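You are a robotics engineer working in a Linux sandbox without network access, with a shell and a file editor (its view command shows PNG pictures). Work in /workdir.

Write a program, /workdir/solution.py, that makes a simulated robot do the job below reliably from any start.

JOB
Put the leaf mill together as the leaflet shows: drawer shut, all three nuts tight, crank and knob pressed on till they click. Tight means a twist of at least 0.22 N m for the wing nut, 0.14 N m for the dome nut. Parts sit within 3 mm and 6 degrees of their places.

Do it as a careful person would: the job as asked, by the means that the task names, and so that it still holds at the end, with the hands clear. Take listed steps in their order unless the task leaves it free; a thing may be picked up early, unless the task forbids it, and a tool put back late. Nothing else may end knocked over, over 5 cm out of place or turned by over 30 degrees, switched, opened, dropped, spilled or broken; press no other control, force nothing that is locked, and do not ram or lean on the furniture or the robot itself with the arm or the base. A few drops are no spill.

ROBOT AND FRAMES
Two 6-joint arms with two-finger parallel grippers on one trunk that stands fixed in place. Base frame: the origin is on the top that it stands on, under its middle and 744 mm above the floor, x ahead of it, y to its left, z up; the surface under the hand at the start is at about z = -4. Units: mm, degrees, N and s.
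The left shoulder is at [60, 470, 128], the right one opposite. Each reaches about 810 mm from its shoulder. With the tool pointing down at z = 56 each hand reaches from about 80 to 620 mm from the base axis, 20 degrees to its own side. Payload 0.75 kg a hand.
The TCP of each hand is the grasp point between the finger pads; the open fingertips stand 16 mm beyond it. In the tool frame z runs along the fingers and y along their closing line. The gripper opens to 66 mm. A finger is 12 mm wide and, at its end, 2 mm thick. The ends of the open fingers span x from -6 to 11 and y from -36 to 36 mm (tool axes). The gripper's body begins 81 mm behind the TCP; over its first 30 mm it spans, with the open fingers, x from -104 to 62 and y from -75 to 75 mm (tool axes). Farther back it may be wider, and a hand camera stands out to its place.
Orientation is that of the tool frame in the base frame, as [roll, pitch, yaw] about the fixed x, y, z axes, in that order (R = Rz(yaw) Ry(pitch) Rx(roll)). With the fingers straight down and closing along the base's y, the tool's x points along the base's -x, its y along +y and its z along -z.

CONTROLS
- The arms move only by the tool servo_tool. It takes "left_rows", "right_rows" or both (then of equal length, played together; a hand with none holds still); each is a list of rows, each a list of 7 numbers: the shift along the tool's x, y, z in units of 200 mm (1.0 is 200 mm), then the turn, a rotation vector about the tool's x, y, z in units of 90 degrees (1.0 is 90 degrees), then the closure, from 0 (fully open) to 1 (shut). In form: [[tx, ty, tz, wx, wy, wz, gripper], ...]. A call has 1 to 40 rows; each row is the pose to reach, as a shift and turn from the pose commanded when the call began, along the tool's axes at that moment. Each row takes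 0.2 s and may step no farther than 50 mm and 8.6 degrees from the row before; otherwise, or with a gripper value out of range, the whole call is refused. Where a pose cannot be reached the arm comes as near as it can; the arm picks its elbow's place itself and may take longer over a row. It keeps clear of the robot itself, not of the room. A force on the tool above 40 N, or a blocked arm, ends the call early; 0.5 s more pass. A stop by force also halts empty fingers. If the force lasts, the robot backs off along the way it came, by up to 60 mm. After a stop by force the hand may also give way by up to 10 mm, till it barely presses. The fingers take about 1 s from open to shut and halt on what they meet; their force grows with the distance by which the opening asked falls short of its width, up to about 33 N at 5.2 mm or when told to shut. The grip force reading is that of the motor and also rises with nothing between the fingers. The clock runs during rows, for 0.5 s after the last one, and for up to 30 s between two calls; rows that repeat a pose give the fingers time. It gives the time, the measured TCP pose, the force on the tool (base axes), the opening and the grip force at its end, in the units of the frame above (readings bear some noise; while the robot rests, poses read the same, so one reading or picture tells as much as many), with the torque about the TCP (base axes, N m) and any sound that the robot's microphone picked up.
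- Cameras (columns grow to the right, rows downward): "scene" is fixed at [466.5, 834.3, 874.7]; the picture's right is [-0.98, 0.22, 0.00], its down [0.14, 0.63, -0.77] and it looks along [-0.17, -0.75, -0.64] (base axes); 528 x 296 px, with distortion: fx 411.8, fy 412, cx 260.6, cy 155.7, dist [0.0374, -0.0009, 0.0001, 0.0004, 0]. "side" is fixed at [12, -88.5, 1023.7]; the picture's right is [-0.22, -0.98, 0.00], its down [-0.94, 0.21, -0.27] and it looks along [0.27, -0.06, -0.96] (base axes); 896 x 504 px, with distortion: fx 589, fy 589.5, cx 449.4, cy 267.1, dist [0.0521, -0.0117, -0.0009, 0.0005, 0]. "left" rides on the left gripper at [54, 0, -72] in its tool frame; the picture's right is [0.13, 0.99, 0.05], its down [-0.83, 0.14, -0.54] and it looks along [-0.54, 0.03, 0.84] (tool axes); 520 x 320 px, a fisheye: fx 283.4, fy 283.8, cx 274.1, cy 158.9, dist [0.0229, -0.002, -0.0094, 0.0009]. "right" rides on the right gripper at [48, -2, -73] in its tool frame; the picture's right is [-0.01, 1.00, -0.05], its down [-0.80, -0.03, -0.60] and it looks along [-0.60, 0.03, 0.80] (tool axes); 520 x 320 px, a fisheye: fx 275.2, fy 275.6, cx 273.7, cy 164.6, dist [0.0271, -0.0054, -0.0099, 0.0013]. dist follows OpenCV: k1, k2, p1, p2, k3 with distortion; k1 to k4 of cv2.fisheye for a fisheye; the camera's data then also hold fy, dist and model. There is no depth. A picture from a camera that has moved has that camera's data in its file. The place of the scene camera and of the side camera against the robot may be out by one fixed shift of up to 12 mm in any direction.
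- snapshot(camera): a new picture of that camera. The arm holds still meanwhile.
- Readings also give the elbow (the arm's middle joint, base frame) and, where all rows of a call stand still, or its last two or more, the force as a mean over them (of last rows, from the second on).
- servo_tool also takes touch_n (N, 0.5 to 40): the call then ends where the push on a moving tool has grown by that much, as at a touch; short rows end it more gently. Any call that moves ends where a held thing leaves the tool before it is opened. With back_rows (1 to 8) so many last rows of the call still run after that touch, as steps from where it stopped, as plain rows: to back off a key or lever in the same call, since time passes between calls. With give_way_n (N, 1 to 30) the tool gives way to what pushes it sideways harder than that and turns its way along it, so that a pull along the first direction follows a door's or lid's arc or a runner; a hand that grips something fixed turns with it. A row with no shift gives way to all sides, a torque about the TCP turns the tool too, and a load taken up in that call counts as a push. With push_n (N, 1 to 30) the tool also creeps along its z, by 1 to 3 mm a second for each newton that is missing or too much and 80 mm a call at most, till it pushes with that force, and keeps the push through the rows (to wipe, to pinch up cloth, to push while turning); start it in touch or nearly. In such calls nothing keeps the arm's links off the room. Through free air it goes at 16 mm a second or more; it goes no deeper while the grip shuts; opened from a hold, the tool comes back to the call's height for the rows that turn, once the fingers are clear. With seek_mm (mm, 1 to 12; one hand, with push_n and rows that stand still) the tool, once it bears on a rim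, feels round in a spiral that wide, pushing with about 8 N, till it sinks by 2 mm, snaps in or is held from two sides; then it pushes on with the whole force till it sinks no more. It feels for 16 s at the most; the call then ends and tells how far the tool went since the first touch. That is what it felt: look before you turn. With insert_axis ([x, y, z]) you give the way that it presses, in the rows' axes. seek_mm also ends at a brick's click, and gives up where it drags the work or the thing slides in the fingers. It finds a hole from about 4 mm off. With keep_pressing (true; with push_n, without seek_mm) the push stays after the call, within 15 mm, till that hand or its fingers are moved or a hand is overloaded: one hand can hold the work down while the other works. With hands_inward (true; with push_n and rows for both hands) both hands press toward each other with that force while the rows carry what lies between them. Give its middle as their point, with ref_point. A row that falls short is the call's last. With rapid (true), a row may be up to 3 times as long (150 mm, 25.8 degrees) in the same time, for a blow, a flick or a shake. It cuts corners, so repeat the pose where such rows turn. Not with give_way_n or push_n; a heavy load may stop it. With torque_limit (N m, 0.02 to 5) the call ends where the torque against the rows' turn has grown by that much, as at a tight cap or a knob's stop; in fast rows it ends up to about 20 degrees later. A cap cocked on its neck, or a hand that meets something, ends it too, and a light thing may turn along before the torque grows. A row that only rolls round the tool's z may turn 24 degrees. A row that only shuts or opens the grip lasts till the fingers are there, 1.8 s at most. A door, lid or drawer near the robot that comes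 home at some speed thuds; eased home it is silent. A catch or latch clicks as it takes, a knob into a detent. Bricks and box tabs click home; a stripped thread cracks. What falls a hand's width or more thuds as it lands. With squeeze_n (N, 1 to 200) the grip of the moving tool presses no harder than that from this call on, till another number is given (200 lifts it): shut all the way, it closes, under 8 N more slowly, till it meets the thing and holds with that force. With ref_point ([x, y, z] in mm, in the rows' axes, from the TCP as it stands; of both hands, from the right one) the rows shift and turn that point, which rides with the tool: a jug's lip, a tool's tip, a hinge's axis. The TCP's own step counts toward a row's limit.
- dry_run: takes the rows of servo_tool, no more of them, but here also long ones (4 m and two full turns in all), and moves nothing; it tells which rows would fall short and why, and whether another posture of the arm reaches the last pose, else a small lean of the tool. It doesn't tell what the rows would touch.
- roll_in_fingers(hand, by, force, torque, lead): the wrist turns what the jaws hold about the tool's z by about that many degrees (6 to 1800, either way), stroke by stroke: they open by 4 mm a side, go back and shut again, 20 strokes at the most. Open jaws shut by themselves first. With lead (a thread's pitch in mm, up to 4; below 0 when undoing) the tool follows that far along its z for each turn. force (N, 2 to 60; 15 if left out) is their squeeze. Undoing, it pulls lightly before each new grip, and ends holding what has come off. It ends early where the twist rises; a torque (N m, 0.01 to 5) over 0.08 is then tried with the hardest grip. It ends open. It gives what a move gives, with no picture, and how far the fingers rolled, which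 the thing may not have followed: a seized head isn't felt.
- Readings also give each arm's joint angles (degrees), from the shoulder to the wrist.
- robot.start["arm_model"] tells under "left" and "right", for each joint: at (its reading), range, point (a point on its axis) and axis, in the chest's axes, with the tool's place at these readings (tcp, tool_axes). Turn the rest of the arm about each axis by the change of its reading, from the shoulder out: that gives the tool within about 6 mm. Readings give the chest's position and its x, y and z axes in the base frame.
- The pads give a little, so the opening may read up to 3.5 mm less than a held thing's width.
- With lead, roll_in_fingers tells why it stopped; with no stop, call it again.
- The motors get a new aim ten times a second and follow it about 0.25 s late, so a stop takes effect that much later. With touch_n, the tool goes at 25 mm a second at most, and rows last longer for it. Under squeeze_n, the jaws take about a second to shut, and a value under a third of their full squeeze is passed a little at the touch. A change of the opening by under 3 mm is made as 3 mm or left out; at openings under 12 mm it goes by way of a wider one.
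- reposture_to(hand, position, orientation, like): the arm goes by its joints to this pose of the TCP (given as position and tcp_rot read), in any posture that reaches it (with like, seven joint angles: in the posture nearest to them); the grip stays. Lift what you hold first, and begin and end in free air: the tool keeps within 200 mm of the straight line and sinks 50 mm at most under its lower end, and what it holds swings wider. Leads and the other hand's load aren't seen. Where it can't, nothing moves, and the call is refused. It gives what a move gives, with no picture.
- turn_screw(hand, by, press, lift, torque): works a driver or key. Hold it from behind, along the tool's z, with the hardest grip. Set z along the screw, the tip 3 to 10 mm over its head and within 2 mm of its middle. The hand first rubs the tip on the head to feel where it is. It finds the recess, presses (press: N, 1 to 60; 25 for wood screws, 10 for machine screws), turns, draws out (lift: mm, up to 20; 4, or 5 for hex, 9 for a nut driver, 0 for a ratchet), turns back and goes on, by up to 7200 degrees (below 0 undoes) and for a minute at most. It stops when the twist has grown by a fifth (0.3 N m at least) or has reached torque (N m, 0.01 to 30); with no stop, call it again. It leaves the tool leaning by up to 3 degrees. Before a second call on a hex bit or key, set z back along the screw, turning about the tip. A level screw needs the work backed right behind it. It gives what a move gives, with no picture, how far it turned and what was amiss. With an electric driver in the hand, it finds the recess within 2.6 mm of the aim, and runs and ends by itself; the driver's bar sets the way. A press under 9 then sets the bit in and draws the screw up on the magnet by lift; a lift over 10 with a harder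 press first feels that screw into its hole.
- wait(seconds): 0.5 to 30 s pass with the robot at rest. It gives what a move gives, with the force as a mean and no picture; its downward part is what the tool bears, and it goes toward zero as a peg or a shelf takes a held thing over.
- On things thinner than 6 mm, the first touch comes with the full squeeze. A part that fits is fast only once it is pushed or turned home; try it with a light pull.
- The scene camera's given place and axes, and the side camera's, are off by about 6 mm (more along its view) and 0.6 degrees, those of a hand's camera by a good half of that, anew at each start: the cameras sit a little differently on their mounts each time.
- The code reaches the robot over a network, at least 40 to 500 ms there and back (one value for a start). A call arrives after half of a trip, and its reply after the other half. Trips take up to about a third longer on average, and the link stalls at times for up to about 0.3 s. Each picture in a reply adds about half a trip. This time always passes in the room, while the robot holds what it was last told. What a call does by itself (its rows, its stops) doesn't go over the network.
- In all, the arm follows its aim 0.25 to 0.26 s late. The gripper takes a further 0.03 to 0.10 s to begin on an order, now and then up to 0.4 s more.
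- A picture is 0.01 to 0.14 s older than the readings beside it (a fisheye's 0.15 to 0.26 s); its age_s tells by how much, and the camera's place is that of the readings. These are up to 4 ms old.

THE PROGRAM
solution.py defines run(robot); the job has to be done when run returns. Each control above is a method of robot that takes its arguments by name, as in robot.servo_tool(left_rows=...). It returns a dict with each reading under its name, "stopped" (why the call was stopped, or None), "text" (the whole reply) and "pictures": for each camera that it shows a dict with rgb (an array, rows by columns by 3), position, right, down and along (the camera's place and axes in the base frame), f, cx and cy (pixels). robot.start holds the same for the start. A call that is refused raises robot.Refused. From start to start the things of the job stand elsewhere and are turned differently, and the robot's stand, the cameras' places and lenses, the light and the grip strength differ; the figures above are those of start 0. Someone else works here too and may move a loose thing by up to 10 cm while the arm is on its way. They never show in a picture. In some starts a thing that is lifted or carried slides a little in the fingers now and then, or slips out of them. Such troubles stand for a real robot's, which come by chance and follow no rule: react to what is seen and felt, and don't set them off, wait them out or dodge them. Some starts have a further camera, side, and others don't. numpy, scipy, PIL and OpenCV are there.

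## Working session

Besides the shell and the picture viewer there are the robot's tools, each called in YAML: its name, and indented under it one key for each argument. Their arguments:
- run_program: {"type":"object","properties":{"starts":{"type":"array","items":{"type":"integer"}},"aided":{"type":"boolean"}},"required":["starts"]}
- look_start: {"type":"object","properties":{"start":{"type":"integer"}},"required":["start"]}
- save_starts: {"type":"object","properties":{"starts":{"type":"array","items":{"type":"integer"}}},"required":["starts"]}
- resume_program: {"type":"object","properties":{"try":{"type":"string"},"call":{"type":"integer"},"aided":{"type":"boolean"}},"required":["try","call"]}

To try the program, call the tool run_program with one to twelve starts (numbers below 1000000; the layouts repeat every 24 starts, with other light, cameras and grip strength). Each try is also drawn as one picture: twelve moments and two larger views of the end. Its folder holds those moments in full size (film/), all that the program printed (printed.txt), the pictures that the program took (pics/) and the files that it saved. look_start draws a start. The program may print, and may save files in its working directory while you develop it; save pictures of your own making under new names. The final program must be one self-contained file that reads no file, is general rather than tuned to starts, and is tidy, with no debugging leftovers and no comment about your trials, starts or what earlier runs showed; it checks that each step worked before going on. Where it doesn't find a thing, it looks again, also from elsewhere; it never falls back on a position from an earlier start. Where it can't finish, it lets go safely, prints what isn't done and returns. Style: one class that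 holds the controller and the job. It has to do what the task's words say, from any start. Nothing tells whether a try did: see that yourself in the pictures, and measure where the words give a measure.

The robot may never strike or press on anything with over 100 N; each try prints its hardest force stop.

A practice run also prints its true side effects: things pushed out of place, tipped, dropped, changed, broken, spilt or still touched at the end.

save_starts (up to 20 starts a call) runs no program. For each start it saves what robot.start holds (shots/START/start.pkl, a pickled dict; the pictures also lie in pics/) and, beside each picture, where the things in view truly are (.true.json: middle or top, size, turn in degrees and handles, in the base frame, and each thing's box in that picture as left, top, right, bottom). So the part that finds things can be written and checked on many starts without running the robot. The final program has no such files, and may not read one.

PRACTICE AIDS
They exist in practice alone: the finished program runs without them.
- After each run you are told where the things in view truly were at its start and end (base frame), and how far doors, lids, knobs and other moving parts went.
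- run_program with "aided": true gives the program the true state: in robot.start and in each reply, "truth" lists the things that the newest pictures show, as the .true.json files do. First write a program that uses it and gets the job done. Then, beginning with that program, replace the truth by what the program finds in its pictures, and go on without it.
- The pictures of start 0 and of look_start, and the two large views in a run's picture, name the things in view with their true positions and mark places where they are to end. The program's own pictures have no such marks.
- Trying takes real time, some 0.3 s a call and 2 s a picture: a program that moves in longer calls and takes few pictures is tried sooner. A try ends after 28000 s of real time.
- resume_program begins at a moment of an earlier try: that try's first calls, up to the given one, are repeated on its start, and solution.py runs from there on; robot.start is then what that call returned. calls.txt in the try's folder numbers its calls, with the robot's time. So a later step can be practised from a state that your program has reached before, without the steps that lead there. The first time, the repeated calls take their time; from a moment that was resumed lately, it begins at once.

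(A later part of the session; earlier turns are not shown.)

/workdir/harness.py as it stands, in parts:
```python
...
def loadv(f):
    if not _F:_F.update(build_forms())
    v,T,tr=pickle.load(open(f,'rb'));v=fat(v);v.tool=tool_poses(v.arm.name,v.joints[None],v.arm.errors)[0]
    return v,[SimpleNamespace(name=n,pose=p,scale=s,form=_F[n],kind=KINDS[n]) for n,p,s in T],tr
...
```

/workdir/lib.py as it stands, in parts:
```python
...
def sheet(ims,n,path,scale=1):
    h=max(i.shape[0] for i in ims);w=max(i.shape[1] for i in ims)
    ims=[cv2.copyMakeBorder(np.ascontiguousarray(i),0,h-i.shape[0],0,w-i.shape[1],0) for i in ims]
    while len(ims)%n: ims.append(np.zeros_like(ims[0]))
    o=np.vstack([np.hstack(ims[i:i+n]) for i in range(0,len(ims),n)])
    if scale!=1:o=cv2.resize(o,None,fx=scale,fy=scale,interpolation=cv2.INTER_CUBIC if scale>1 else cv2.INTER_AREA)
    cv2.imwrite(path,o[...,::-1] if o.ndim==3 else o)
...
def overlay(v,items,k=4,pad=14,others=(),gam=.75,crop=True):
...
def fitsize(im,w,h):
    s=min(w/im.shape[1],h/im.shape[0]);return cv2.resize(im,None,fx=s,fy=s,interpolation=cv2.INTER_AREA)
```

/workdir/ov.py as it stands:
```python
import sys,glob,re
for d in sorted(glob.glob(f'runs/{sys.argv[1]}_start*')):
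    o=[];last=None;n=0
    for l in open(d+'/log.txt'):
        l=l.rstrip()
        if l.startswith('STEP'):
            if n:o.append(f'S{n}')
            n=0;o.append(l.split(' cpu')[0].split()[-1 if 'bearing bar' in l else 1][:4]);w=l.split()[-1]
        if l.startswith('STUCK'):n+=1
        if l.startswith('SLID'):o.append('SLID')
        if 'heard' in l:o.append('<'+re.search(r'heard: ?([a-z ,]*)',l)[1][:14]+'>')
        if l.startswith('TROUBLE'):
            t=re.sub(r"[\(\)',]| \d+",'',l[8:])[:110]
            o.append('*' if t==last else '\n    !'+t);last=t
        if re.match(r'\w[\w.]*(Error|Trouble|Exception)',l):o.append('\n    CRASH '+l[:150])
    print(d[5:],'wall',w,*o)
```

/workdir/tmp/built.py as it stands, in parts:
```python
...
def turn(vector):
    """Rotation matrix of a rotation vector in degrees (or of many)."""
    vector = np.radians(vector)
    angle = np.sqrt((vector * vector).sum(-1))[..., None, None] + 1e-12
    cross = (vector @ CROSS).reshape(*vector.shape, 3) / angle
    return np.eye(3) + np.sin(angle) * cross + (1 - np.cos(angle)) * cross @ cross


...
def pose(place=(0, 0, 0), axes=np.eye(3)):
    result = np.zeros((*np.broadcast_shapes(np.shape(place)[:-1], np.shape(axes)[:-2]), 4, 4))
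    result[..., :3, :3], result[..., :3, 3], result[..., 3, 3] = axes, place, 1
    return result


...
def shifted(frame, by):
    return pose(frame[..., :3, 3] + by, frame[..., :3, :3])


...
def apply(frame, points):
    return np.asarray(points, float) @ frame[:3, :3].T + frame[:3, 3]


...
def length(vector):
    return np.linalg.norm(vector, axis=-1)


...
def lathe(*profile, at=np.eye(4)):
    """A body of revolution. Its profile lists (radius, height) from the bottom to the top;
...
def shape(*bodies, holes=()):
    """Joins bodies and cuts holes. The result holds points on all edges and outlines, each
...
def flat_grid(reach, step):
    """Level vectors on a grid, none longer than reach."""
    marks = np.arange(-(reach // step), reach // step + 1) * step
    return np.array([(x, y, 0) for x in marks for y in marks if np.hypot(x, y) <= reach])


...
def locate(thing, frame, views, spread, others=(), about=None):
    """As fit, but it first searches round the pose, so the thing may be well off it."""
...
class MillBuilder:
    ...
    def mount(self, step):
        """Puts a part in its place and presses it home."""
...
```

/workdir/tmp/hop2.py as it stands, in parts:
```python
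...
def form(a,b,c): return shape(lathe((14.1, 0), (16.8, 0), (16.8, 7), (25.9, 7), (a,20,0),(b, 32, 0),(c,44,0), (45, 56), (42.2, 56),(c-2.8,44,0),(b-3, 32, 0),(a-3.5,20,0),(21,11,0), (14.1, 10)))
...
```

run_program:
  starts: [55,56,57,58,59,60,61,62]
  aided: true

```text
start 55: the program ran to its end; ended at 1235 s after 453 calls; force stops 0; side effects: none; picture: runs/045_start55/film.png
truly, at the start (base frame, mm): powder drawer middle [237.0, 38.0, 20.0], turned -96.0 degrees; foot bearing middle [351.0, -446.0, 9.0], turned -106.0 degrees; spindle middle [472.0, -402.0, 73.0], turned 39.0 degrees; cone burr middle [114.0, -292.0, 10.0], turned -74.0 degrees; ring burr middle [276.0, -407.0, 11.0], turned -59.0 degrees; spacer middle [195.0, 231.0, 11.0], turned -68.0 degrees; spacer middle [262.0, 189.0, 11.0], turned -102.0 degrees; clamp plate middle [455.0, -107.0, 13.0], turned 99.0 degrees; copper hopper middle [451.0, 75.0, 25.0], turned -47.0 degrees; bearing bar middle [394.0, -301.0, 5.0], turned -97.0 degrees; flanged bush middle [302.0, -296.0, 5.0], turned -112.0 degrees; nylon collar middle [306.0, -255.0, 3.0], turned -73.0 degrees; wing nut middle [418.0, 185.0, 8.0], turned -81.0 degrees; wing nut middle [338.0, 227.0, 8.0], turned -115.0 degrees; crank middle [463.0, -268.0, 13.0], turned -88.0 degrees; dome nut middle [250.0, -205.0, 7.0], turned -110.0 degrees
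truly, at the end (base frame, mm): powder drawer middle [328.0, -110.0, 32.0], turned -89.0 degrees; foot bearing middle [347.0, -110.0, 68.0], turned -62.0 degrees; spindle middle [433.0, -268.0, 1.0], turned 17.0 degrees; cone burr middle [114.0, -292.0, 10.0], turned -74.0 degrees; ring burr middle [276.0, -407.0, 11.0], turned -59.0 degrees; spacer middle [195.0, 231.0, 11.0], turned -68.0 degrees; spacer middle [262.0, 189.0, 11.0], turned -102.0 degrees; clamp plate middle [455.0, -107.0, 13.0], turned 99.0 degrees; copper hopper middle [451.0, 75.0, 25.0], turned -47.0 degrees; bearing bar middle [394.0, -301.0, 5.0], turned -97.0 degrees; flanged bush middle [302.0, -296.0, 5.0], turned -112.0 degrees; nylon collar middle [306.0, -255.0, 3.0], turned -73.0 degrees; wing nut middle [418.0, 185.0, 8.0], turned -81.0 degrees; wing nut middle [338.0, 227.0, 8.0], turned -115.0 degrees; crank middle [463.0, -268.0, 13.0], turned -88.0 degrees; dome nut middle [250.0, -205.0, 7.0], turned -110.0 degrees

start 56: the program ran to its end; ended at 1261 s after 521 calls; force stops 0; side effects: none; picture: runs/045_start56/film.png
truly, at the start (base frame, mm): powder drawer middle [316.0, 87.0, 14.0], turned -114.0 degrees; foot bearing middle [111.0, -210.0, 3.0], turned -65.0 degrees; spindle middle [513.0, -389.0, 65.0], turned 141.0 degrees; cone burr middle [213.0, -387.0, 4.0], turned -127.0 degrees; ring burr middle [103.0, -334.0, 5.0], turned -56.0 degrees; spacer middle [175.0, 203.0, 5.0], turned -133.0 degrees; spacer middle [97.0, 216.0, 5.0], turned -99.0 degrees; clamp plate middle [421.0, -64.0, 8.0], turned -86.0 degrees; copper hopper middle [467.0, 83.0, 19.0], turned -106.0 degrees; bearing bar middle [384.0, -266.0, 0.0], turned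 -88.0 degrees; flanged bush middle [289.0, -413.0, -1.0], turned -79.0 degrees; nylon collar middle [324.0, -340.0, -2.0], turned -85.0 degrees; wing nut middle [202.0, 131.0, 2.0], turned -118.0 degrees; wing nut middle [366.0, 144.0, 2.0], turned -60.0 degrees; crank middle [488.0, -293.0, 7.0], turned -79.0 degrees; dome nut middle [224.0, -251.0, 2.0], turned -66.0 degrees
truly, at the end (base frame, mm): powder drawer middle [309.0, -106.0, 25.0], turned -90.0 degrees; foot bearing middle [328.0, -106.0, 59.0], turned -97.0 degrees; spindle middle [436.0, -240.0, -4.0], turned -153.0 degrees; cone burr middle [213.0, -387.0, 4.0], turned -127.0 degrees; ring burr middle [103.0, -334.0, 5.0], turned -56.0 degrees; spacer middle [175.0, 203.0, 5.0], turned -133.0 degrees; spacer middle [97.0, 216.0, 5.0], turned -99.0 degrees; clamp plate middle [421.0, -64.0, 8.0], turned -86.0 degrees; copper hopper middle [467.0, 83.0, 19.0], turned -106.0 degrees; bearing bar middle [384.0, -266.0, 0.0], turned -88.0 degrees; flanged bush middle [289.0, -413.0, -1.0], turned -79.0 degrees; nylon collar middle [324.0, -340.0, -2.0], turned -85.0 degrees; wing nut middle [202.0, 131.0, 2.0], turned -118.0 degrees; wing nut middle [366.0, 144.0, 2.0], turned -60.0 degrees; crank middle [488.0, -293.0, 7.0], turned -79.0 degrees; dome nut middle [224.0, -251.0, 2.0], turned -66.0 degrees

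start 57: the program ran to its end; ended at 1277 s after 500 calls; force stops 0; side effects: none; picture: runs/045_start57/film.png
truly, at the start (base frame, mm): powder drawer middle [226.0, 60.0, 17.0], turned -86.0 degrees; foot bearing middle [221.0, -132.0, 6.0], turned -108.0 degrees; spindle middle [487.0, -464.0, 73.0], turned -110.0 degrees; cone burr middle [184.0, -315.0, 7.0], turned -80.0 degrees; ring burr middle [309.0, -461.0, 8.0], turned -103.0 degrees; spacer middle [311.0, 104.0, 8.0], turned -96.0 degrees; spacer middle [350.0, 259.0, 8.0], turned -81.0 degrees; clamp plate middle [457.0, -141.0, 10.0], turned 105.0 degrees; copper hopper middle [520.0, 95.0, 23.0], turned -69.0 degrees; bearing bar middle [463.0, -294.0, 2.0], turned -95.0 degrees; flanged bush middle [351.0, -296.0, 2.0], turned -82.0 degrees; nylon collar middle [243.0, -309.0, 0.0], turned -57.0 degrees; wing nut middle [412.0, 98.0, 5.0], turned -138.0 degrees; wing nut middle [315.0, 163.0, 5.0], turned -76.0 degrees; crank middle [508.0, -295.0, 10.0], turned -86.0 degrees; dome nut middle [237.0, -366.0, 4.0], turned -80.0 degrees
truly, at the end (base frame, mm): powder drawer middle [325.0, -120.0, 30.0], turned -89.0 degrees; foot bearing middle [345.0, -120.0, 67.0], turned -126.0 degrees; spindle middle [436.0, -290.0, -2.0], turned -177.0 degrees; cone burr middle [184.0, -315.0, 7.0], turned -80.0 degrees; ring burr middle [309.0, -461.0, 8.0], turned -103.0 degrees; spacer middle [311.0, 104.0, 8.0], turned -96.0 degrees; spacer middle [350.0, 259.0, 8.0], turned -81.0 degrees; clamp plate middle [457.0, -141.0, 10.0], turned 105.0 degrees; copper hopper middle [520.0, 95.0, 23.0], turned -69.0 degrees; bearing bar middle [465.0, -293.0, 2.0], turned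 -92.0 degrees; flanged bush middle [351.0, -296.0, 2.0], turned -82.0 degrees; nylon collar middle [243.0, -309.0, 0.0], turned -57.0 degrees; wing nut middle [412.0, 98.0, 5.0], turned -138.0 degrees; wing nut middle [315.0, 163.0, 5.0], turned -76.0 degrees; crank middle [508.0, -295.0, 10.0], turned -86.0 degrees; dome nut middle [237.0, -366.0, 4.0], turned -80.0 degrees

start 58: the program ran to its end; ended at 2424 s after 1069 calls; force stops 0; side effects: none; picture: runs/045_start58/film.png
truly, at the start (base frame, mm): powder drawer middle [157.0, -17.0, 14.0], turned -103.0 degrees; foot bearing middle [147.0, -137.0, 4.0], turned -112.0 degrees; spindle middle [474.0, -413.0, 67.0], turned 19.0 degrees; cone burr middle [231.0, -393.0, 5.0], turned -106.0 degrees; ring burr middle [177.0, -309.0, 6.0], turned -74.0 degrees; spacer middle [222.0, 74.0, 6.0], turned -57.0 degrees; spacer middle [259.0, 201.0, 6.0], turned -89.0 degrees; clamp plate middle [476.0, -31.0, 9.0], turned 110.0 degrees; copper hopper middle [393.0, 109.0, 19.0], turned -75.0 degrees; bearing bar middle [386.0, -295.0, 0.0], turned -97.0 degrees; flanged bush middle [244.0, 107.0, -1.0], turned -83.0 degrees; nylon collar middle [283.0, -321.0, -2.0], turned -86.0 degrees; wing nut middle [265.0, -243.0, 2.0], turned 90.0 degrees; wing nut middle [421.0, 201.0, 2.0], turned -61.0 degrees; crank middle [470.0, -308.0, 8.0], turned -41.0 degrees; dome nut middle [244.0, -332.0, 2.0], turned -65.0 degrees
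truly, at the end (base frame, mm): powder drawer middle [318.0, -118.0, 26.0], turned -89.0 degrees; foot bearing middle [301.0, -114.0, 77.0], turned -127.0 degrees; spindle middle [255.0, -94.0, 38.0], turned 83.0 degrees; cone burr middle [336.0, -129.0, 72.0], turned -4.0 degrees; ring burr middle [177.0, -309.0, 6.0], turned -74.0 degrees; spacer middle [222.0, 74.0, 6.0], turned -57.0 degrees; spacer middle [259.0, 201.0, 6.0], turned -89.0 degrees; clamp plate middle [175.0, -68.0, -4.0], turned 90.0 degrees; copper hopper middle [393.0, 109.0, 19.0], turned -75.0 degrees; bearing bar middle [386.0, -295.0, 0.0], turned -97.0 degrees; flanged bush middle [244.0, 107.0, -1.0], turned -83.0 degrees; nylon collar middle [283.0, -321.0, -2.0], turned -86.0 degrees; wing nut middle [265.0, -243.0, 2.0], turned 90.0 degrees; wing nut middle [421.0, 201.0, 2.0], turned -61.0 degrees; crank middle [470.0, -308.0, 8.0], turned -41.0 degrees; dome nut middle [244.0, -332.0, 2.0], turned -65.0 degrees

start 59: the program ran to its end; ended at 4669 s after 1888 calls; force stops 1, the hardest at 40 N; side effects: none; picture: runs/045_start59/film.png
truly, at the start (base frame, mm): powder drawer middle [224.0, 67.0, 20.0], turned -68.0 degrees; foot bearing middle [284.0, -291.0, 9.0], turned -103.0 degrees; spindle middle [470.0, -448.0, 72.0], turned 132.0 degrees; cone burr middle [272.0, -345.0, 10.0], turned -79.0 degrees; ring burr middle [206.0, -404.0, 11.0], turned -104.0 degrees; spacer middle [172.0, 125.0, 11.0], turned -100.0 degrees; spacer middle [221.0, 145.0, 11.0], turned -100.0 degrees; clamp plate middle [469.0, -27.0, 13.0], turned 91.0 degrees; copper hopper middle [433.0, 104.0, 25.0], turned -72.0 degrees; bearing bar middle [393.0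, -337.0, 5.0], turned -97.0 degrees; flanged bush middle [163.0, -289.0, 5.0], turned -97.0 degrees; nylon collar middle [314.0, -396.0, 3.0], turned -87.0 degrees; wing nut middle [318.0, 102.0, 8.0], turned -67.0 degrees; wing nut middle [315.0, 184.0, 8.0], turned -68.0 degrees; crank middle [445.0, -296.0, 13.0], turned -71.0 degrees; dome nut middle [305.0, -439.0, 7.0], turned -44.0 degrees
truly, at the end (base frame, mm): powder drawer middle [312.0, -130.0, 31.0], turned -90.0 degrees; foot bearing middle [331.0, -131.0, 67.0], turned -87.0 degrees; spindle middle [331.0, -130.0, 130.0], turned 168.0 degrees; cone burr middle [331.0, -130.0, 91.0], turned -109.0 degrees; ring burr middle [331.0, -131.0, 82.0], turned 164.0 degrees; spacer middle [332.0, -203.0, 82.0], turned -131.0 degrees; spacer middle [331.0, -58.0, 82.0], turned -126.0 degrees; clamp plate middle [331.0, -130.0, 99.0], turned 90.0 degrees; copper hopper middle [330.0, -130.0, 124.0], turned -91.0 degrees; bearing bar middle [332.0, -128.0, 151.0], turned -90.0 degrees; flanged bush middle [331.0, -129.0, 160.0], turned -53.0 degrees; nylon collar middle [331.0, -129.0, 173.0], turned -66.0 degrees; wing nut middle [331.0, -203.0, 113.0], turned 3.0 degrees; wing nut middle [330.0, -59.0, 113.0], turned 11.0 degrees; crank middle [332.0, -167.0, 195.0], turned -89.0 degrees; dome nut middle [331.0, -129.0, 200.0], turned -16.0 degrees

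start 60: the program ran to its end; ended at 5399 s after 2295 calls; force stops 0; side effects: none; picture: runs/045_start60/film.png
truly, at the start (base frame, mm): powder drawer middle [462.0, 57.0, 23.0], turned 91.0 degrees; foot bearing middle [108.0, -190.0, 11.0], turned -52.0 degrees; spindle middle [301.0, -501.0, 81.0], turned 116.0 degrees; cone burr middle [134.0, -342.0, 12.0], turned -75.0 degrees; ring burr middle [196.0, -478.0, 13.0], turned -86.0 degrees; spacer middle [132.0, 36.0, 13.0], turned -113.0 degrees; spacer middle [335.0, 230.0, 13.0], turned -93.0 degrees; clamp plate middle [439.0, -122.0, 14.0], turned 73.0 degrees; copper hopper middle [169.0, -29.0, 29.0], turned -84.0 degrees; bearing bar middle [355.0, -336.0, 7.0], turned -111.0 degrees; flanged bush middle [389.0, -259.0, 6.0], turned -72.0 degrees; nylon collar middle [284.0, -303.0, 5.0], turned -106.0 degrees; wing nut middle [261.0, 58.0, 10.0], turned -82.0 degrees; wing nut middle [413.0, 162.0, 10.0], turned -81.0 degrees; crank middle [409.0, -385.0, 15.0], turned -129.0 degrees; dome nut middle [242.0, -397.0, 9.0], turned -70.0 degrees
truly, at the end (base frame, mm): powder drawer middle [302.0, -156.0, 36.0], turned -95.0 degrees; foot bearing middle [323.0, -158.0, 75.0], turned 82.0 degrees; spindle middle [321.0, -156.0, 145.0], turned 169.0 degrees; cone burr middle [323.0, -158.0, 102.0], turned 54.0 degrees; ring burr middle [323.0, -159.0, 92.0], turned 88.0 degrees; spacer middle [315.0, -238.0, 92.0], turned 166.0 degrees; spacer middle [330.0, -78.0, 92.0], turned -158.0 degrees; clamp plate middle [324.0, -158.0, 111.0], turned 85.0 degrees; copper hopper middle [323.0, -158.0, 138.0], turned -78.0 degrees; bearing bar middle [501.0, -355.0, 13.0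], turned 86.0 degrees; flanged bush middle [389.0, -259.0, 6.0], turned -72.0 degrees; nylon collar middle [284.0, -303.0, 5.0], turned -106.0 degrees; wing nut middle [315.0, -238.0, 127.0], turned 127.0 degrees; wing nut middle [330.0, -79.0, 127.0], turned -9.0 degrees; crank middle [393.0, -357.0, 15.0], turned 175.0 degrees; dome nut middle [242.0, -397.0, 9.0], turned -70.0 degrees

start 61: the program ran to its end; ended at 2459 s after 1001 calls; force stops 0; side effects: none; picture: runs/045_start61/film.png
truly, at the start (base frame, mm): powder drawer middle [188.0, -95.0, 16.0], turned -107.0 degrees; foot bearing middle [292.0, -357.0, 5.0], turned -79.0 degrees; spindle middle [484.0, -548.0, 70.0], turned 91.0 degrees; cone burr middle [290.0, -465.0, 6.0], turned -78.0 degrees; ring burr middle [373.0, -545.0, 7.0], turned -98.0 degrees; spacer middle [181.0, 5.0, 7.0], turned -57.0 degrees; spacer middle [311.0, 113.0, 7.0], turned -76.0 degrees; clamp plate middle [461.0, -146.0, 9.0], turned 84.0 degrees; copper hopper middle [430.0, 13.0, 22.0], turned -101.0 degrees; bearing bar middle [405.0, -367.0, 1.0], turned -117.0 degrees; flanged bush middle [227.0, -330.0, 1.0], turned -50.0 degrees; nylon collar middle [318.0, -393.0, -1.0], turned -81.0 degrees; wing nut middle [323.0, 0.0, 4.0], turned -97.0 degrees; wing nut middle [390.0, 102.0, 4.0], turned -93.0 degrees; crank middle [517.0, -382.0, 9.0], turned -72.0 degrees; dome nut middle [236.0, -444.0, 4.0], turned -79.0 degrees
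truly, at the end (base frame, mm): powder drawer middle [336.0, -212.0, 28.0], turned -88.0 degrees; foot bearing middle [356.0, -212.0, 64.0], turned -61.0 degrees; spindle middle [357.0, -212.0, 129.0], turned 144.0 degrees; cone burr middle [357.0, -212.0, 89.0], turned -1.0 degrees; ring burr middle [356.0, -212.0, 80.0], turned -64.0 degrees; spacer middle [358.0, -286.0, 80.0], turned -100.0 degrees; spacer middle [353.0, -137.0, 80.0], turned 56.0 degrees; clamp plate middle [355.0, -211.0, 98.0], turned -88.0 degrees; copper hopper middle [501.0, 4.0, 26.0], turned 99.0 degrees; bearing bar middle [405.0, -367.0, 1.0], turned -117.0 degrees; flanged bush middle [227.0, -330.0, 1.0], turned -50.0 degrees; nylon collar middle [318.0, -393.0, -1.0], turned -81.0 degrees; wing nut middle [358.0, -286.0, 112.0], turned 179.0 degrees; wing nut middle [352.0, -138.0, 112.0], turned -171.0 degrees; crank middle [517.0, -382.0, 9.0], turned -72.0 degrees; dome nut middle [236.0, -444.0, 4.0], turned -79.0 degrees

start 62: the program ran to its end; ended at 1079 s after 433 calls; force stops 0; side effects: mill cone was dropped, not set down; picture: runs/045_start62/film.png
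truly, at the start (base frame, mm): powder drawer middle [286.0, 19.0, 13.0], turned -110.0 degrees; foot bearing middle [211.0, -323.0, 3.0], turned -132.0 degrees; spindle middle [498.0, -467.0, 67.0], turned -99.0 degrees; cone burr middle [171.0, -330.0, 4.0], turned -103.0 degrees; ring burr middle [216.0, -501.0, 5.0], turned -94.0 degrees; spacer middle [162.0, 28.0, 5.0], turned -80.0 degrees; spacer middle [394.0, 208.0, 5.0], turned -112.0 degrees; clamp plate middle [464.0, -114.0, 7.0], turned 90.0 degrees; copper hopper middle [480.0, 84.0, 19.0], turned -98.0 degrees; bearing bar middle [382.0, -331.0, -1.0], turned -85.0 degrees; flanged bush middle [375.0, 20.0, -2.0], turned -93.0 degrees; nylon collar middle [233.0, -188.0, -3.0], turned -120.0 degrees; wing nut middle [300.0, -352.0, 1.0], turned -89.0 degrees; wing nut middle [324.0, 161.0, 1.0], turned -99.0 degrees; crank middle [468.0, -314.0, 7.0], turned -90.0 degrees; dome nut middle [325.0, -439.0, 1.0], turned -106.0 degrees
truly, at the end (base frame, mm): powder drawer middle [311.0, -157.0, 25.0], turned -94.0 degrees; foot bearing middle [330.0, -157.0, 61.0], turned -138.0 degrees; spindle middle [330.0, -155.0, 125.0], turned -48.0 degrees; cone burr middle [234.0, -290.0, 4.0], turned -121.0 degrees; ring burr middle [216.0, -501.0, 5.0], turned -94.0 degrees; spacer middle [162.0, 28.0, 5.0], turned -80.0 degrees; spacer middle [394.0, 208.0, 5.0], turned -112.0 degrees; clamp plate middle [191.0, -118.0, -5.0], turned 86.0 degrees; copper hopper middle [480.0, 84.0, 19.0], turned -98.0 degrees; bearing bar middle [382.0, -331.0, -1.0], turned -85.0 degrees; flanged bush middle [375.0, 20.0, -2.0], turned -93.0 degrees; nylon collar middle [212.0, -260.0, -3.0], turned -65.0 degrees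; wing nut middle [300.0, -352.0, 1.0], turned -89.0 degrees; wing nut middle [324.0, 161.0, 1.0], turned -99.0 degrees; crank middle [468.0, -314.0, 7.0], turned -90.0 degrees; dome nut middle [325.0, -439.0, 1.0], turned -106.0 degrees
```

```bash
cd /workdir; sed -i 's/^        if l.startswith(.TROUBLE.):/        if "DROPPED" in l:o.append("DROP")\n        elif "left the tool" in l:o.append("SLIP")\n&/' ov.py; python ov.py 045 | cut -c1-220
```

```text
045_start55 wall 661 foun draw foot spin DROP 
    !the hand was stopped on its way [mount bring carry travel] 
    !the spindle isnt where it was [let_go check_load] 
    !the spindle isnt between the fingers [mount bring take grip] 
    !the spindle isnt where it was [mount bring take grip] 
    !the spindle isnt between the fingers [mount bring take grip] 
    !the spindle isnt where it was [mount bring take grip] 
    !the spindle isnt between the fingers [mount bring take grip] 
    !the spindle isnt where it was [mount bring take grip] 
    !the spindle isnt between the fingers [mount bring take grip] 
    CRASH lib.Trouble: the spindle isn't between the fingers
045_start56 wall 508 foun draw foot S1 spin DROP 
    !the hand was stopped on its way [mount bring carry travel] 
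    !the spindle isnt where it was [let_go check_load] 
    !the spindle isnt between the fingers [mount bring take grip] 
    !the spindle isnt where it was [mount bring take grip] 
    !the spindle isnt between the fingers [mount bring take grip] 
    !the spindle isnt where it was [mount bring take grip] 
    !the spindle isnt between the fingers [mount bring take grip] 
    !the spindle isnt where it was [mount bring take grip] 
    !the spindle isnt between the fingers [mount bring take grip] 
    CRASH lib.Trouble: the spindle isn't between the fingers
045_start57 wall 776 foun draw DROP 
    !the hand was stopped on its way [fit_drawer insert_drawer move_aside set_down travel] 
    !the foot bearing isnt where it was [let_go check_load] S2 foot spin DROP 
    !the hand was stopped on its way [mount bring carry travel] 
    !the spindle isnt where it was [let_go check_load] 
    !the spindle isnt between the fingers [mount bring take grip] 
    !the spindle isnt where it was [mount bring take grip] 
    !the spindle isnt between the fingers [mount bring take grip] 
    !the spindle isnt where it was [mount bring take grip] 
    !the spindle isnt between the fingers [mount bring take grip] 
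    !the spindle isnt where it was [mount bring take grip] 
    !the spindle isnt between the fingers [mount bring take grip] 
    CRASH lib.Trouble: the spindle isn't between the fingers
045_start58 wall 920 foun draw 
    !the drawer isnt where it was [fit_drawer insert_drawer take grip] foot S6 spin DROP 
    !the hand was stopped on its way [mount bring carry travel] 
    !the spindle isnt where it was [let_go check_load] cone 
    !the cone burr doesnt go on [mount bring] * * * 
    !the cone burr isnt where it was [mount is_seated] 
    !there is no way to take the cone burr [mount bring prepare] * * * 
    CRASH lib.Trouble: there is no way to take the cone burr
045_start59 wall 4194 foun draw DROP 
    !the hand was stopped on its way [fit_drawer insert_drawer travel] 
    !the drawer isnt where it was [let_go check_load] foot 
    !the foot bearing isnt home [mount] * * * * * * * S2 spin cone ring <thud> DROP 
    !the hand was stopped on its way [mount bring carry travel] 
    !the ring burr isnt where it was [let_go check_load] spac spac clam S2 wing SLIP wing hopp DROP 
    !the hand was stopped on its way [mount bring prepare <genexpr> move_aside set_down travel] 
    !the hopper isnt where it was [let_go check_load] bar S1 flan SLIP 
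    !the flanged bush isnt where it was [mount bring take check_load] S2 nylo DROP 
    !the hand was stopped on its way [mount bring carry travel] 
    !the nylon collar isnt where it was [let_go check_load] S1 cran <snap> 
    !the crank isnt home [mount] S2 dome knob <snap> S1 end
045_start60 wall 2492 foun draw S1 foot <thud> DROP 
    !the hand was stopped on its way [mount bring carry travel] 
    !the foot bearing isnt where it was [let_go check_load] SLIP 
    !the hand was stopped on its way [mount bring carry travel] 
    !the foot bearing isnt where it was [let_go check_load] spin cone S2 ring spac spac clam <thud> DROP 
    !the hand was stopped on its way [mount bring carry travel] 
    !the clamp plate isnt where it was [let_go check_load] SLIP 
    !the hand was stopped on its way [mount bring prepare <genexpr> move_aside set_down travel] 
    !the clamp plate isnt where it was [let_go check_load] SLIP 
    !the hand was stopped on its way [mount bring carry travel] 
    !the clamp plate isnt where it was [let_go check_load] S5 wing wing 
    !the hand came down on something [fit_wing_nut settle] SLIP hopp bar <thud> DROP 
    !the hand was stopped on its way [mount bring carry travel] 
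    !the bearing bar isnt where it was [let_go check_load] 
    !there is no way to take the bearing bar [mount bring prepare] * SLIP 
    !the crank isnt where it was [mount bring prepare <genexpr> move_aside take check_load] 
    !there is no way to take the bearing bar [mount bring prepare] * * * 
    CRASH lib.Trouble: there is no way to take the bearing bar
045_start61 wall 1893 foun draw foot S1 spin cone S3 ring spac DROP 
    !the spacer isnt where it was [mount bring take grip] S1 spac clam S1 wing SLIP wing DROP 
    !the hand was stopped on its way [fit_wing_nut bring carry travel] 
    !the wing nut isnt where it was [let_go check_load] SLIP hopp DROP 
    !the hand was stopped on its way [mount bring carry travel] 
    !the hopper isnt where it was [let_go check_load] 
    !there is no free way [mount find_spindle make_way_for park travel] * * * * * * 
    CRASH lib.Trouble: there is no free way
045_start62 wall 617 foun draw foot S1 spin cone <thud> DROP 
    !the hand was stopped on its way [mount bring carry travel] 
    !the cone burr isnt where it was [let_go check_load] 
    !the cone burr isnt where it was [mount bring prepare <genexpr> move_aside take grip] 
    !there is no way to take the cone burr [mount bring prepare] * * * * * 
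    CRASH lib.Trouble: there is no way to take the cone burr
```

```bash
cd /workdir && grep -h "^width spindle" runs/045_start5[567]/log.txt | tr '\n' ';'; echo; cat ds.sh; grep -n -A400 "STEP spindle" runs/045_start55/log.txt | grep -v "miss" | grep -B9 -A2 "width spindle" | sed -n 14,40p | cut -c1-170
```

```text
width spindle 6.5 7.0;width spindle 0.0 7.0;width spindle 0.0 7.0;width spindle 0.0 7.0;width spindle 0.0 7.0;width spindle 0.0 7.0;width spindle 0.0 7.0;width spindle 0.0 7.0;width spindle 6.3 6.6;width spindle 0.0 6.6;width spindle 0.0 6.6;width spindle 0.0 6.6;width spindle 0.0 6.6;width spindle 0.0 6.6;width spindle 0.0 6.6;width spindle 0.0 6.6;width spindle 7.0 7.3;width spindle 0.0 7.3;width spindle 0.0 7.3;width spindle 0.0 7.3;width spindle 0.0 7.3;width spindle 0.0 7.3;width spindle 0.0 7.3;width spindle 0.0 7.3;
# ds.sh RUN_START STEP [nth]: log of one step after the drop
awk -v s="$2" -v n="${3:-1}" '/^STEP/{on=($2==s && ++c==n); d=0} on&&/DROPPED/{d=1} on&&d' runs/$1/log.txt | grep -E "^(likely|refit|width|TROUBLE|TRUE|measure|SLID|RESULT)|DROPPED" | sed -E 's/ \[\(.*\(.([a-z_]+)., [0-9]+\), \(.([a-z_]+)., [0-9]+\)\]/ @\1.\2/; s/ F \[.*//; s/ mill z.*//; s/ +/ /g; s/\. / /g; s/\.\]/]/g' | cut -c1-120
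400-spindle 0.09 tip [ 1.99 -2.37] moved [  41.78 -141.81]
401-TRUE spindle [433.0, -268.0, 1.0] 17.0 90 [-4.0, 7.0] mill z [-1.01 10.06]
402-grasp spindle right 23.6 (0, 7)
403-  #287 779s r 20  [485.3, -403.9, 186.7] [-177.6, -0.7, -136.0] F [3.6, 0.1, -0.7] Tz -0.03 o 21.2 0.1 
404-  #288 782s r 9  [478.7, -402.0, 186.5] [-177.8, 0.5, -170.1] F [2.4, -0.6, 0.5] Tz 0.04 o 21.2 0.0 
406-refit peg block 0.71 [ 0.21 -0.23  0.  ]
407-  #290 785s r 8  [478.8, -403.5, 165.9] [-177.5, 0.7, -170.0] F [0.7, 1.3, 0.9] Tz -0.01 o 21.2 0.0 
409-  #291 789s r 15  [477.2, -403.4, 102.8] [-177.7, 0.4, -169.6] F [0.2, 0.4, 2.4] Tz -0.02 o 21.2 0.0 
411-  #292 791s r 2  [477.2, -403.2, 102.0] [-177.7, 0.3, -169.6] F [-1.1, 0.4, 0.3] Tz -0.01 o 0.0 24.0 
412-width spindle 0.0 7.0
413-TROUBLE the spindle isn't between the fingers [('mount', 1748), ('bring', 1684), ('take', 1516), ('grip', 1509)]
414-Trouble: the spindle isn't between the fingers.
--
424-TRUE spindle [433.0, -268.0, 1.0] 17.0 90 [-4.0, 7.0] mill z [-1.01 10.06]
425-grasp spindle right 23.6 (0, 7)
426-  #300 811s r 20  [475.7, -403.7, 187.2] [-177.8, 3.1, 160.5] F [-3.4, -0.5, -0.9] Tz 0.0 o 21.8 0.0 
427-  #301 813s r 2  [475.7, -403.7, 187.2] [-177.8, 3.1, 160.5] F [-2.6, -0.6, -1.9] Tz 0.0 o 21.8 0.0 
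429-refit peg block 0.65 [ 0.2 -0.4  0. ]
430-  #303 816s r 8  [476.0, -403.4, 166.8] [-178.0, 3.3, 160.5] F [-0.3, -0.4, 1.6] Tz 0.01 o 21.8 0.2 
432-  #304 820s r 15  [475.6, -404.2, 103.0] [-177.9, 3.4, 160.6] F [1.0, -0.6, 0.7] Tz -0.05 o 21.8 0.0 
434-  #305 822s r 3  [475.3, -403.3, 102.9] [-178.1, 3.3, 160.8] F [2.1, 1.5, -0.4] Tz -0.03 o 21.8 0.0 
436-  #306 823s r 2  [475.2, -402.8, 102.9] [-178.1, 3.3, 161.0] F [2.9, 0.8, 0.4] Tz -0.01 o 0.0 25.4 
437-width spindle 0.0 7.0
438-TROUBLE the spindle isn't where it was [('mount', 1748), ('bring', 1684), ('take', 1516), ('grip', 1509)]
439-Trouble: the spindle isn't where it was.
--
476-  #337 914s r 3  [491.1, -372.6, 167.9] [176.9, 1.9, 64.7] F [-3.1, -0.5, -1.3] Tz 0.0 o 66.0 0.0 
```

```bash
cd /workdir && bash ds.sh 045_start59 "foot bearing" | cut -c1-200 | head -70
```

```text
(no output)
```

```bash
cd /workdir && cat > st.sh <<'E'
# st.sh RUN_START STEP [nth]: short log of one step
awk -v s="$2" -v n="${3:-1}" '/^STEP/{on=($2==s && ++c==n)} on' runs/$1/log.txt | grep -E "^(likely|refit|width|TROUBLE|TRUE|measure|SLID|spindle|grasp|STUCK|   pressed$4)|left the tool" | sed -E 's/ \[\(.*\(.([a-z_]+)., [0-9]+\), \(.([a-z_]+)., [0-9]+\)\]/ @\1.\2/; s/ F \[.*//; s/ +/ /g; s/\. / /g; s/\.\]/]/g; s/\.0([], ])/\1/g' | cut -c1-130 | uniq -c | sed 's/^ *1 //'
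E
bash st.sh 045_start58 spindle | tail -22; echo; bash st.sh 045_start59 foot | head -60
```

```text
spindle 0.48 tip [ 0.25 -0.57] moved [ 0.25 -0.57]
TRUE spindle [474, -413, 67] 19 0 [-4, 137] mill z [ 4.11 149.04]
grasp spindle right 23.8 (0, 7)
refit peg block 0.63 [-0.96 0.27 0 ]
width spindle 6.5 6.8
 #306 771s r 4 [473.8, -402.4, 153.2] [178.1, 2.9, -173.5]
TROUBLE the hand was stopped on its way @carry.travel
TROUBLE the spindle isn't where it was [('let_go', 2081), ('check_load', 1526)]
spindle 0.53 tip [-1.21 7.93] moved [-1.81 8.43]
TRUE spindle [473, -410, 67] 29 3 [-4, 137] mill z [ 4.11 149.04]
spindle 0.54 tip [-0.84 8.6 ] moved [0.37 0.67]
TRUE spindle [473, -410, 67] 29 3 [-4, 137] mill z [ 4.11 149.04]
grasp spindle right 23 (0, 7)
refit peg block 0.63 [-1.25 0.19 0 ]
width spindle 6.5 6.8
 pressed 5 [-0.7 -0.7 0.6]
spindle 0.43 tip [-6.22 -2.15] moved [-5.86 -2.68]
      2 TRUE spindle [334, -119, 124] -6 3 [53, 195] mill z [ 62.7 208.65]

grasp foot bearing right 18.4 (0, 16.8)
refit foot bearing 0.81 [-0.05 0.38 0 ]
width foot bearing 15.8 16.5
 pressed 5 [0.2 0.6 4.2]
 pressed 10 [0.2 0.5 3.2]
 pressed 8 19.1 [0.3 0.3 4.4]
 pressed 15 26.3 [0.3 0.3 4.4]
 pressed 21 30.6 [0.2 0.2 4.4]
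 pressed 26 36 [0.2 0.2 4.4]
measure foot bearing 0.5 0.52 [-0.18 1.33 62.82] 44.7 tilt 3.3
TRUE foot bearing [331, -131, 71] -102 0 [59, 82] mill z [62.26 85.74]
TROUBLE the foot bearing isn't home [('mount', 1763)]
grasp foot bearing right 14.7 (0, 16.8)
width foot bearing 15.8 16.5
 pressed 5 [-0.5 0.9 4.2]
 pressed 10 [-0.4 0.9 4 ]
 pressed 8 17.9 [ 0.6 -0.7 4.5]
 pressed 15 21.3 [ 0.4 -0.7 4.4]
 pressed 21 28 [ 0.4 -0.9 4.4]
 pressed 26 36.7 [ 0.3 -0.8 4.3]
measure foot bearing 0.45 0.44 [-0.05 0.2 62.68] 105.4 tilt 0.2
TRUE foot bearing [331, -131, 71] -102 1 [59, 82] mill z [62.26 85.74]
TROUBLE the foot bearing isn't home [('mount', 1763)]
grasp foot bearing right 15.2 (0, 16.8)
width foot bearing 15.8 16.5
 pressed 5 [-0.3 0.6 3.8]
 pressed 10 [-0.6 0.5 3.2]
 pressed 8 19.1 [-0.3 -0.1 4.2]
 pressed 15 23.9 [-0.3 -0.1 4.2]
 pressed 21 24.8 [-0.3 -0.2 4.1]
 pressed 26 31.7 [-0.3 -0.2 4.1]
measure foot bearing 0.44 0.46 [ 0.49 1.11 62.53] 44.8 tilt 3.5
TRUE foot bearing [331, -131, 70] -102 2 [58, 82] mill z [61.24 85.74]
TROUBLE the foot bearing isn't home [('mount', 1763)]
grasp foot bearing right 15.2 (0, 16.8)
width foot bearing 15.8 16.5
 pressed 5 [0.1 1.1 3.7]
 pressed 10 [0.1 0.9 3.4]
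 pressed 8 16.9 [ 0.1 -0.2 4.2]
 pressed 15 26.9 [ 0.1 -0.2 4.2]
 pressed 21 32.5 [ 0.1 -0.2 4.2]
measure foot bearing 0.5 0.51 [ 1.33 1.04 62.56] 44.7 tilt 4.1
TRUE foot bearing [331, -131, 70] -101 2 [59, 82] mill z [62.26 85.74]
TROUBLE the foot bearing isn't home [('mount', 1763)]
grasp foot bearing right 14.7 (0, 16.8)
width foot bearing 15.5 16.5
 pressed 5 [0.3 1 3.8]
 pressed 10 [0.4 1 3.7]
 pressed 8 18.3 [0.1 0.9 4.6]
 pressed 15 26.2 [0.1 0.8 4.4]
 pressed 21 28.7 [-0.1 0.8 4.5]
 pressed 26 32.3 [-0.1 0.7 4.5]
measure foot bearing 0.5 0.5 [ 1.33 1.2 62.38] 44.8 tilt 4.0
TRUE foot bearing [331, -131, 70] -100 2 [59, 82] mill z [62.26 85.74]
TROUBLE the foot bearing isn't home [('mount', 1763)]
grasp foot bearing right 14.6 (0, 16.8)
width foot bearing 15.5 16.5
 pressed 5 [0.7 1.1 4 ]
 pressed 10 [0.3 1.1 2.9]
 pressed 8 18.2 [-0.6 -0 4.4]
```

```bash
cd /workdir && bash st.sh 045_start59 foot | tail -24; echo; bash st.sh 045_start58 cone | grep -v STUCK | head -40
```

```text
width foot bearing 16.2 16.5
 pressed 5 [0.2 1 3.7]
 pressed 10 [-0.2 0.8 2.6]
 pressed 8 17.4 [0.3 0.4 4.2]
 pressed 15 21.7 [0.3 0.4 4.3]
 pressed 21 27.4 [0.3 0.4 4.2]
 pressed 26 37.3 [0.3 0.4 4.3]
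measure foot bearing 0.48 0.48 [-0.74 1.03 61.99] 30.5 tilt 2.9
TRUE foot bearing [331, -131, 70] -100 3 [58, 82] mill z [61.24 85.74]
TROUBLE the foot bearing isn't home [('mount', 1763)]
grasp foot bearing right 12.7 (0, 16.8)
width foot bearing 15.8 16.5
STUCK foot bearing 1
STUCK foot bearing 2
 pressed 5 [1.4 0.8 4.4]
 pressed 10 [1 0.7 4.1]
 pressed 8 12.6 [ 0.8 -1.4 0.7]
 pressed 15 18.5 [ 0.7 -1.5 0.7]
 pressed 21 25.3 [ 0.7 -1.6 0.6]
 pressed 26 29.5 [ 0.7 -1.7 0.6]
 pressed 30 28.3 [ 0.7 -1.7 0.6]
 pressed 33 36.4 [ 0.7 -1.7 0.6]
measure foot bearing 0.46 0.46 [ 0.12 0.67 58.89] 90.2 tilt 1.7
      2 TRUE foot bearing [331, -131, 67] -87 0 [55, 78] mill z [58.18 81.65]

spindle 0.25 tip [ 0.46 -8.68] moved [ 6.68 -6.53]
TRUE spindle [334, -119, 124] -6 3 [53, 195] mill z [ 62.7 208.65]
grasp cone burr right 18.5 (32, 18.6)
refit cone burr 0.58 [-0.33 0.12 0 ]
width cone burr 16.6 18.1
TROUBLE the cone burr doesn't go on [('mount', 1748), ('bring', 1699)]
spindle 0.21 tip [-1.71 -1.39] moved [-2.17 7.29]
TRUE spindle [332, -116, 124] -4 4 [53, 195] mill z [ 62.7 208.65]
grasp cone burr right 20.2 (26, 18.6)
refit cone burr 0.62 [-0.69 1.33 0 ]
width cone burr 16.8 18.1
TROUBLE the cone burr doesn't go on [('mount', 1748), ('bring', 1699)]
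spindle 0.28 tip [-11.53 11.05] moved [-9.83 12.44]
TRUE spindle [332, -111, 124] -4 7 [53, 195] mill z [ 62.7 208.65]
grasp cone burr right 19.5 (26, 18.6)
refit cone burr 0.64 [-0.37 1.43 0 ]
width cone burr 16.6 18.1
TROUBLE the cone burr doesn't go on [('mount', 1748), ('bring', 1699)]
spindle 0.1 tip [-5.45 18.38] moved [6.08 7.33]
TRUE spindle [331, -105, 124] -3 12 [54, 194] mill z [ 63.73 207.62]
grasp cone burr right 20 (26, 18.6)
refit cone burr 0.62 [-0.82 0.79 0 ]
width cone burr 16.8 18.1
TROUBLE the cone burr doesn't go on [('mount', 1748), ('bring', 1699)]
spindle 0.1 tip [-2.76 10.14] moved [ 2.69 -8.24]
TRUE spindle [334, -104, 124] -3 12 [54, 194] mill z [ 63.73 207.62]
grasp cone burr right 20.2 (26, 18.6)
refit cone burr 0.6 [-0.2 0.06 0 ]
width cone burr 16.8 18.1
 pressed 5 [ 1 -2.2 -0.7]
measure cone burr 0.19 0.26 [-0.58 -3.4 75.47] 74.8 tilt 1.0
TRUE cone burr [336, -129, 72] -4 89 [50, 94] mill z [ 59.61 104.84]
TROUBLE the cone burr isn't where it was [('mount', 1762), ('is_seated', 1715)]
measure cone burr 0.2 0.29 [-1.91 -2.01 74.85] 74.8 tilt 1.4
TRUE cone burr [336, -129, 72] -4 89 [50, 94] mill z [ 59.61 104.84]
likely cone burr [ 321 -336]122 [463 -42]180
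likely cone burr [ 265 -324]21 [ 348 -281]0
refit cone burr 0.1 [-0.07 0.29 0 ]
likely cone burr [468 -36]180 [518 -90]79
refit cone burr 0.24 [-0.08 0.01 -0 ]
```

```bash
cd /workdir
ls runs/045_start58/v*spin.png | tr '\n' ' '; python - <<'E'
from harness import *
import glob
fs=sorted(glob.glob('runs/045_start58/v*spin.png'))[6:12]
sheet([cv2.imread(f)[...,::-1] for f in fs],3,'tmp/a.png')
E
```

```text
runs/045_start58/v019_spin.png runs/045_start58/v020_spin.png runs/045_start58/v024_spin.png runs/045_start58/v025_spin.png runs/045_start58/v026_spin.png runs/045_start58/v027_spin.png runs/045_start58/v032_spin.png runs/045_start58/v033_spin.png runs/045_start58/v034_spin.png runs/045_start58/v035_spin.png runs/045_start58/v039_spin.png runs/045_start58/v040_spin.png runs/045_start58/v044_spin.png runs/045_start58/v045_spin.png runs/045_start58/v049_spin.png runs/045_start58/v050_spin.png runs/045_start58/v054_spin.png runs/045_start58/v055_spin.png runs/045_start58/v077_spin.png runs/045_start58/v078_spin.png runs/045_start58/v081_spin.png runs/045_start58/v082_spin.png runs/045_start58/v083_spin.png runs/045_start58/v084_spin.png runs/045_start58/v085_spin.png runs/045_start58/v086_spin.png 
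```

View /workdir/tmp/a.png

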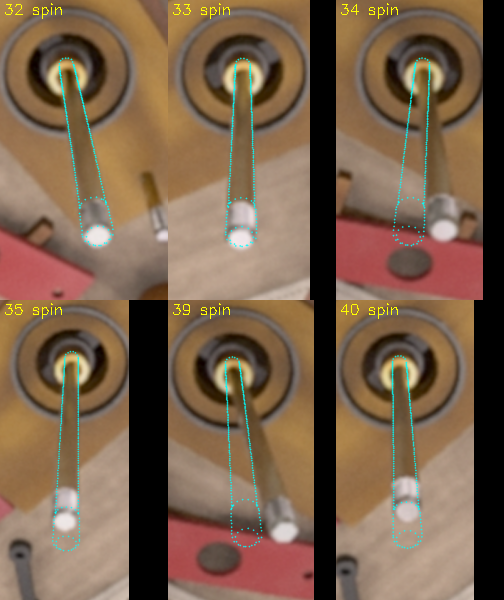

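```bash
cd /workdir && cat > tmp/tsp.py <<'E'
import sys;sys.path.insert(0,'/workdir')
from harness import *
import glob
n=0;Q=[];bad=[]
for d in sorted(glob.glob(f'runs/{sys.argv[1]}_start*')):
    fs=sorted(glob.glob(d+'/v*spin.pkl'))
    for a,b in zip(fs[::2],fs[1::2]):
        v1,T,tr=loadv(a);v2,_,_=loadv(b);sp=T[0];mill=T[1];V=[v1,v2]
        x=[t for t in tr or [] if t['name']=='spindle']
        if x and x[0]['tilt']>20: continue
        foot=mill.pose@pose(EZ*SPINDLE_FOOT*mill.scale);play=.2
        if length((foot-sp.pose)[:3,3])>10: foot=shifted(next(t for t in T if t.name=='peg block').pose,EZ*4.5*sp.scale);play=1
        others=[o for o in T[1:] if o.name!='spindle' and length((o.pose-foot)[:2,3])<o.form.radius+4+o.form.top]
        t0=time.time();p0,q0=locate(sp,foot,V,[play,play,.05,2.5,2.5,0],others);t1=time.time()
        R=[locate(sp,foot@pose(axes=turn(l)),V,[play,play,.05,1.2,1.2,0],others) for l in flat_grid(3.5,2.4)]
        p,q=max(R,key=lambda r:r[1]);e=length(apply(p,EZ*145)-apply(p0,EZ*145));n+=1
        wrong=max([r[1] for r in R if length(apply(p,EZ*145)-apply(r[0],EZ*145))>3],default=0);Q.append((q,q-wrong))
        if e>1.2: print(d[-2:],a[-12:-9],f'{q0:.2f}>{q:.2f} e{e:.1f} p{play}',end=' | ',flush=True)
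print('\n',n,np.percentile(Q,[0,2,10,50],axis=0).T.round(2),round(t1-t0,1),round(time.time()-t1,1))
E
export OMP_NUM_THREADS=1; (timeout 560 python tmp/tsp.py 042 > tmp/o1.txt 2>&1 &) ; sleep 3; timeout 540 python tmp/tsp.py 045; sleep 100; cat tmp/o1.txt
```

```text
58 034 0.25>0.38 e9.1 p0.2 | 58 039 0.21>0.38 e9.6 p0.2 | 58 049 0.10>0.09 e5.6 p0.2 | 58 054 0.10>0.10 e7.6 p0.2 | 60 081 0.28>0.29 e11.2 p0.2 | 60 100 0.29>0.34 e8.9 p0.2 | 60 267 0.25>0.36 e5.8 p0.2 | 
 67 [[0.09 0.16 0.34 0.41]
 [0.   0.   0.06 0.16]] 0.1 0.9

 133 [[0.27 0.29 0.35 0.42]
 [0.07 0.07 0.1  0.27]] 0.2 1.4
```

```bash
cd /workdir && cat > tmp/tsp.py <<'E'
import sys;sys.path.insert(0,'/workdir')
from harness import *
import glob
n=0;Q=[];ims=[];E=[]
TIP=shape(lathe((0,118),(3.6,118,0),(3.6,132,0),(3.9,133),(3.9,144,0),(3,145),(0,145)))
for d in sorted(glob.glob(f'runs/{sys.argv[1]}_start*')):
    fs=sorted(glob.glob(d+'/v*spin.pkl'))
    for a,b in zip(fs[::2],fs[1::2]):
        v1,T,tr=loadv(a);v2,_,_=loadv(b);sp=T[0];mill=T[1];V=[v1,v2]
        x=[t for t in tr or [] if t['name']=='spindle']
        if x and x[0]['tilt']>20: continue
        foot=mill.pose@pose(EZ*SPINDLE_FOOT*mill.scale);play=.2
        if length((foot-sp.pose)[:3,3])>10: foot=shifted(next(t for t in T if t.name=='peg block').pose,EZ*4.5*sp.scale);play=1
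        others=[o for o in T[1:] if o.name!='spindle' and length((o.pose-foot)[:2,3])<o.form.radius+4+o.form.top]
        p0,q0=locate(sp,foot,V,[play,play,.05,2.5,2.5,0],others)
        tip=SimpleNamespace(form=TIP,scale=sp.scale)
        R=[locate(tip,foot@pose(axes=turn(l)),V,[0,0,.3,1.3,1.3,0],others) for l in flat_grid(3.6,2.5)]
        p,q=max(R,key=lambda r:r[1]);n+=1
        wrong=max([r[1] for r in R if length(apply(p,EZ*145)-apply(r[0],EZ*145))>3],default=0)
        p2,q2=fit(sp,pose(foot[:3,3],p[:3,:3]),V,[play,play,.05,.5,.5,0],others,reaches=(2,1.2));e=length(apply(p2,EZ*145)-apply(p0,EZ*145))
        Q.append((q,q-wrong,q2,-length((apply(p2,EZ*145)-apply(p,EZ*145))[:2])))
        if e>1.2:
            print(d[-2:],a[-12:-9],f'{q0:.2f}>{q2:.2f} tip {q:.2f}/{wrong:.2f} e{e:.1f}',end=' | ',flush=True)
            ims+=[fitsize(overlay(v,[(sp,p2)],k=3,pad=30),200,260) for v in V]
if ims: sheet(ims,8,f'tmp/a{sys.argv[1]}.png')
print('\n',n,np.percentile(Q,[0,2,10,50],axis=0).T.round(2).tolist())
E
export OMP_NUM_THREADS=1; (timeout 560 python tmp/tsp.py 042 > tmp/o1.txt 2>&1 &) ; sleep 3; timeout 540 python tmp/tsp.py 045; sleep 60; cat tmp/o1.txt
```

```text
58 034 0.25>0.38 tip 0.42/0.14 e9.1 | 58 039 0.21>0.38 tip 0.42/0.17 e9.6 | 58 044 0.28>0.37 tip 0.37/0.18 e5.3 | 58 049 0.10>0.09 tip 0.14/0.12 e27.1 | 58 054 0.10>0.16 tip 0.14/0.12 e16.4 | 60 081 0.28>0.29 tip 0.33/0.18 e11.2 | 60 100 0.29>0.29 tip 0.29/0.16 e6.2 | 60 267 0.25>0.35 tip 0.40/0.19 e5.8 | 
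 67 [[0.14, 0.19, 0.33, 0.4], [0.01, 0.02, 0.1, 0.23], [0.09, 0.2, 0.33, 0.4], [-0.98, -0.75, -0.39, -0.16]]

 133 [[0.34, 0.35, 0.38, 0.45], [0.05, 0.1, 0.18, 0.43], [0.26, 0.28, 0.35, 0.42], [-0.54, -0.45, -0.27, -0.14]]
```

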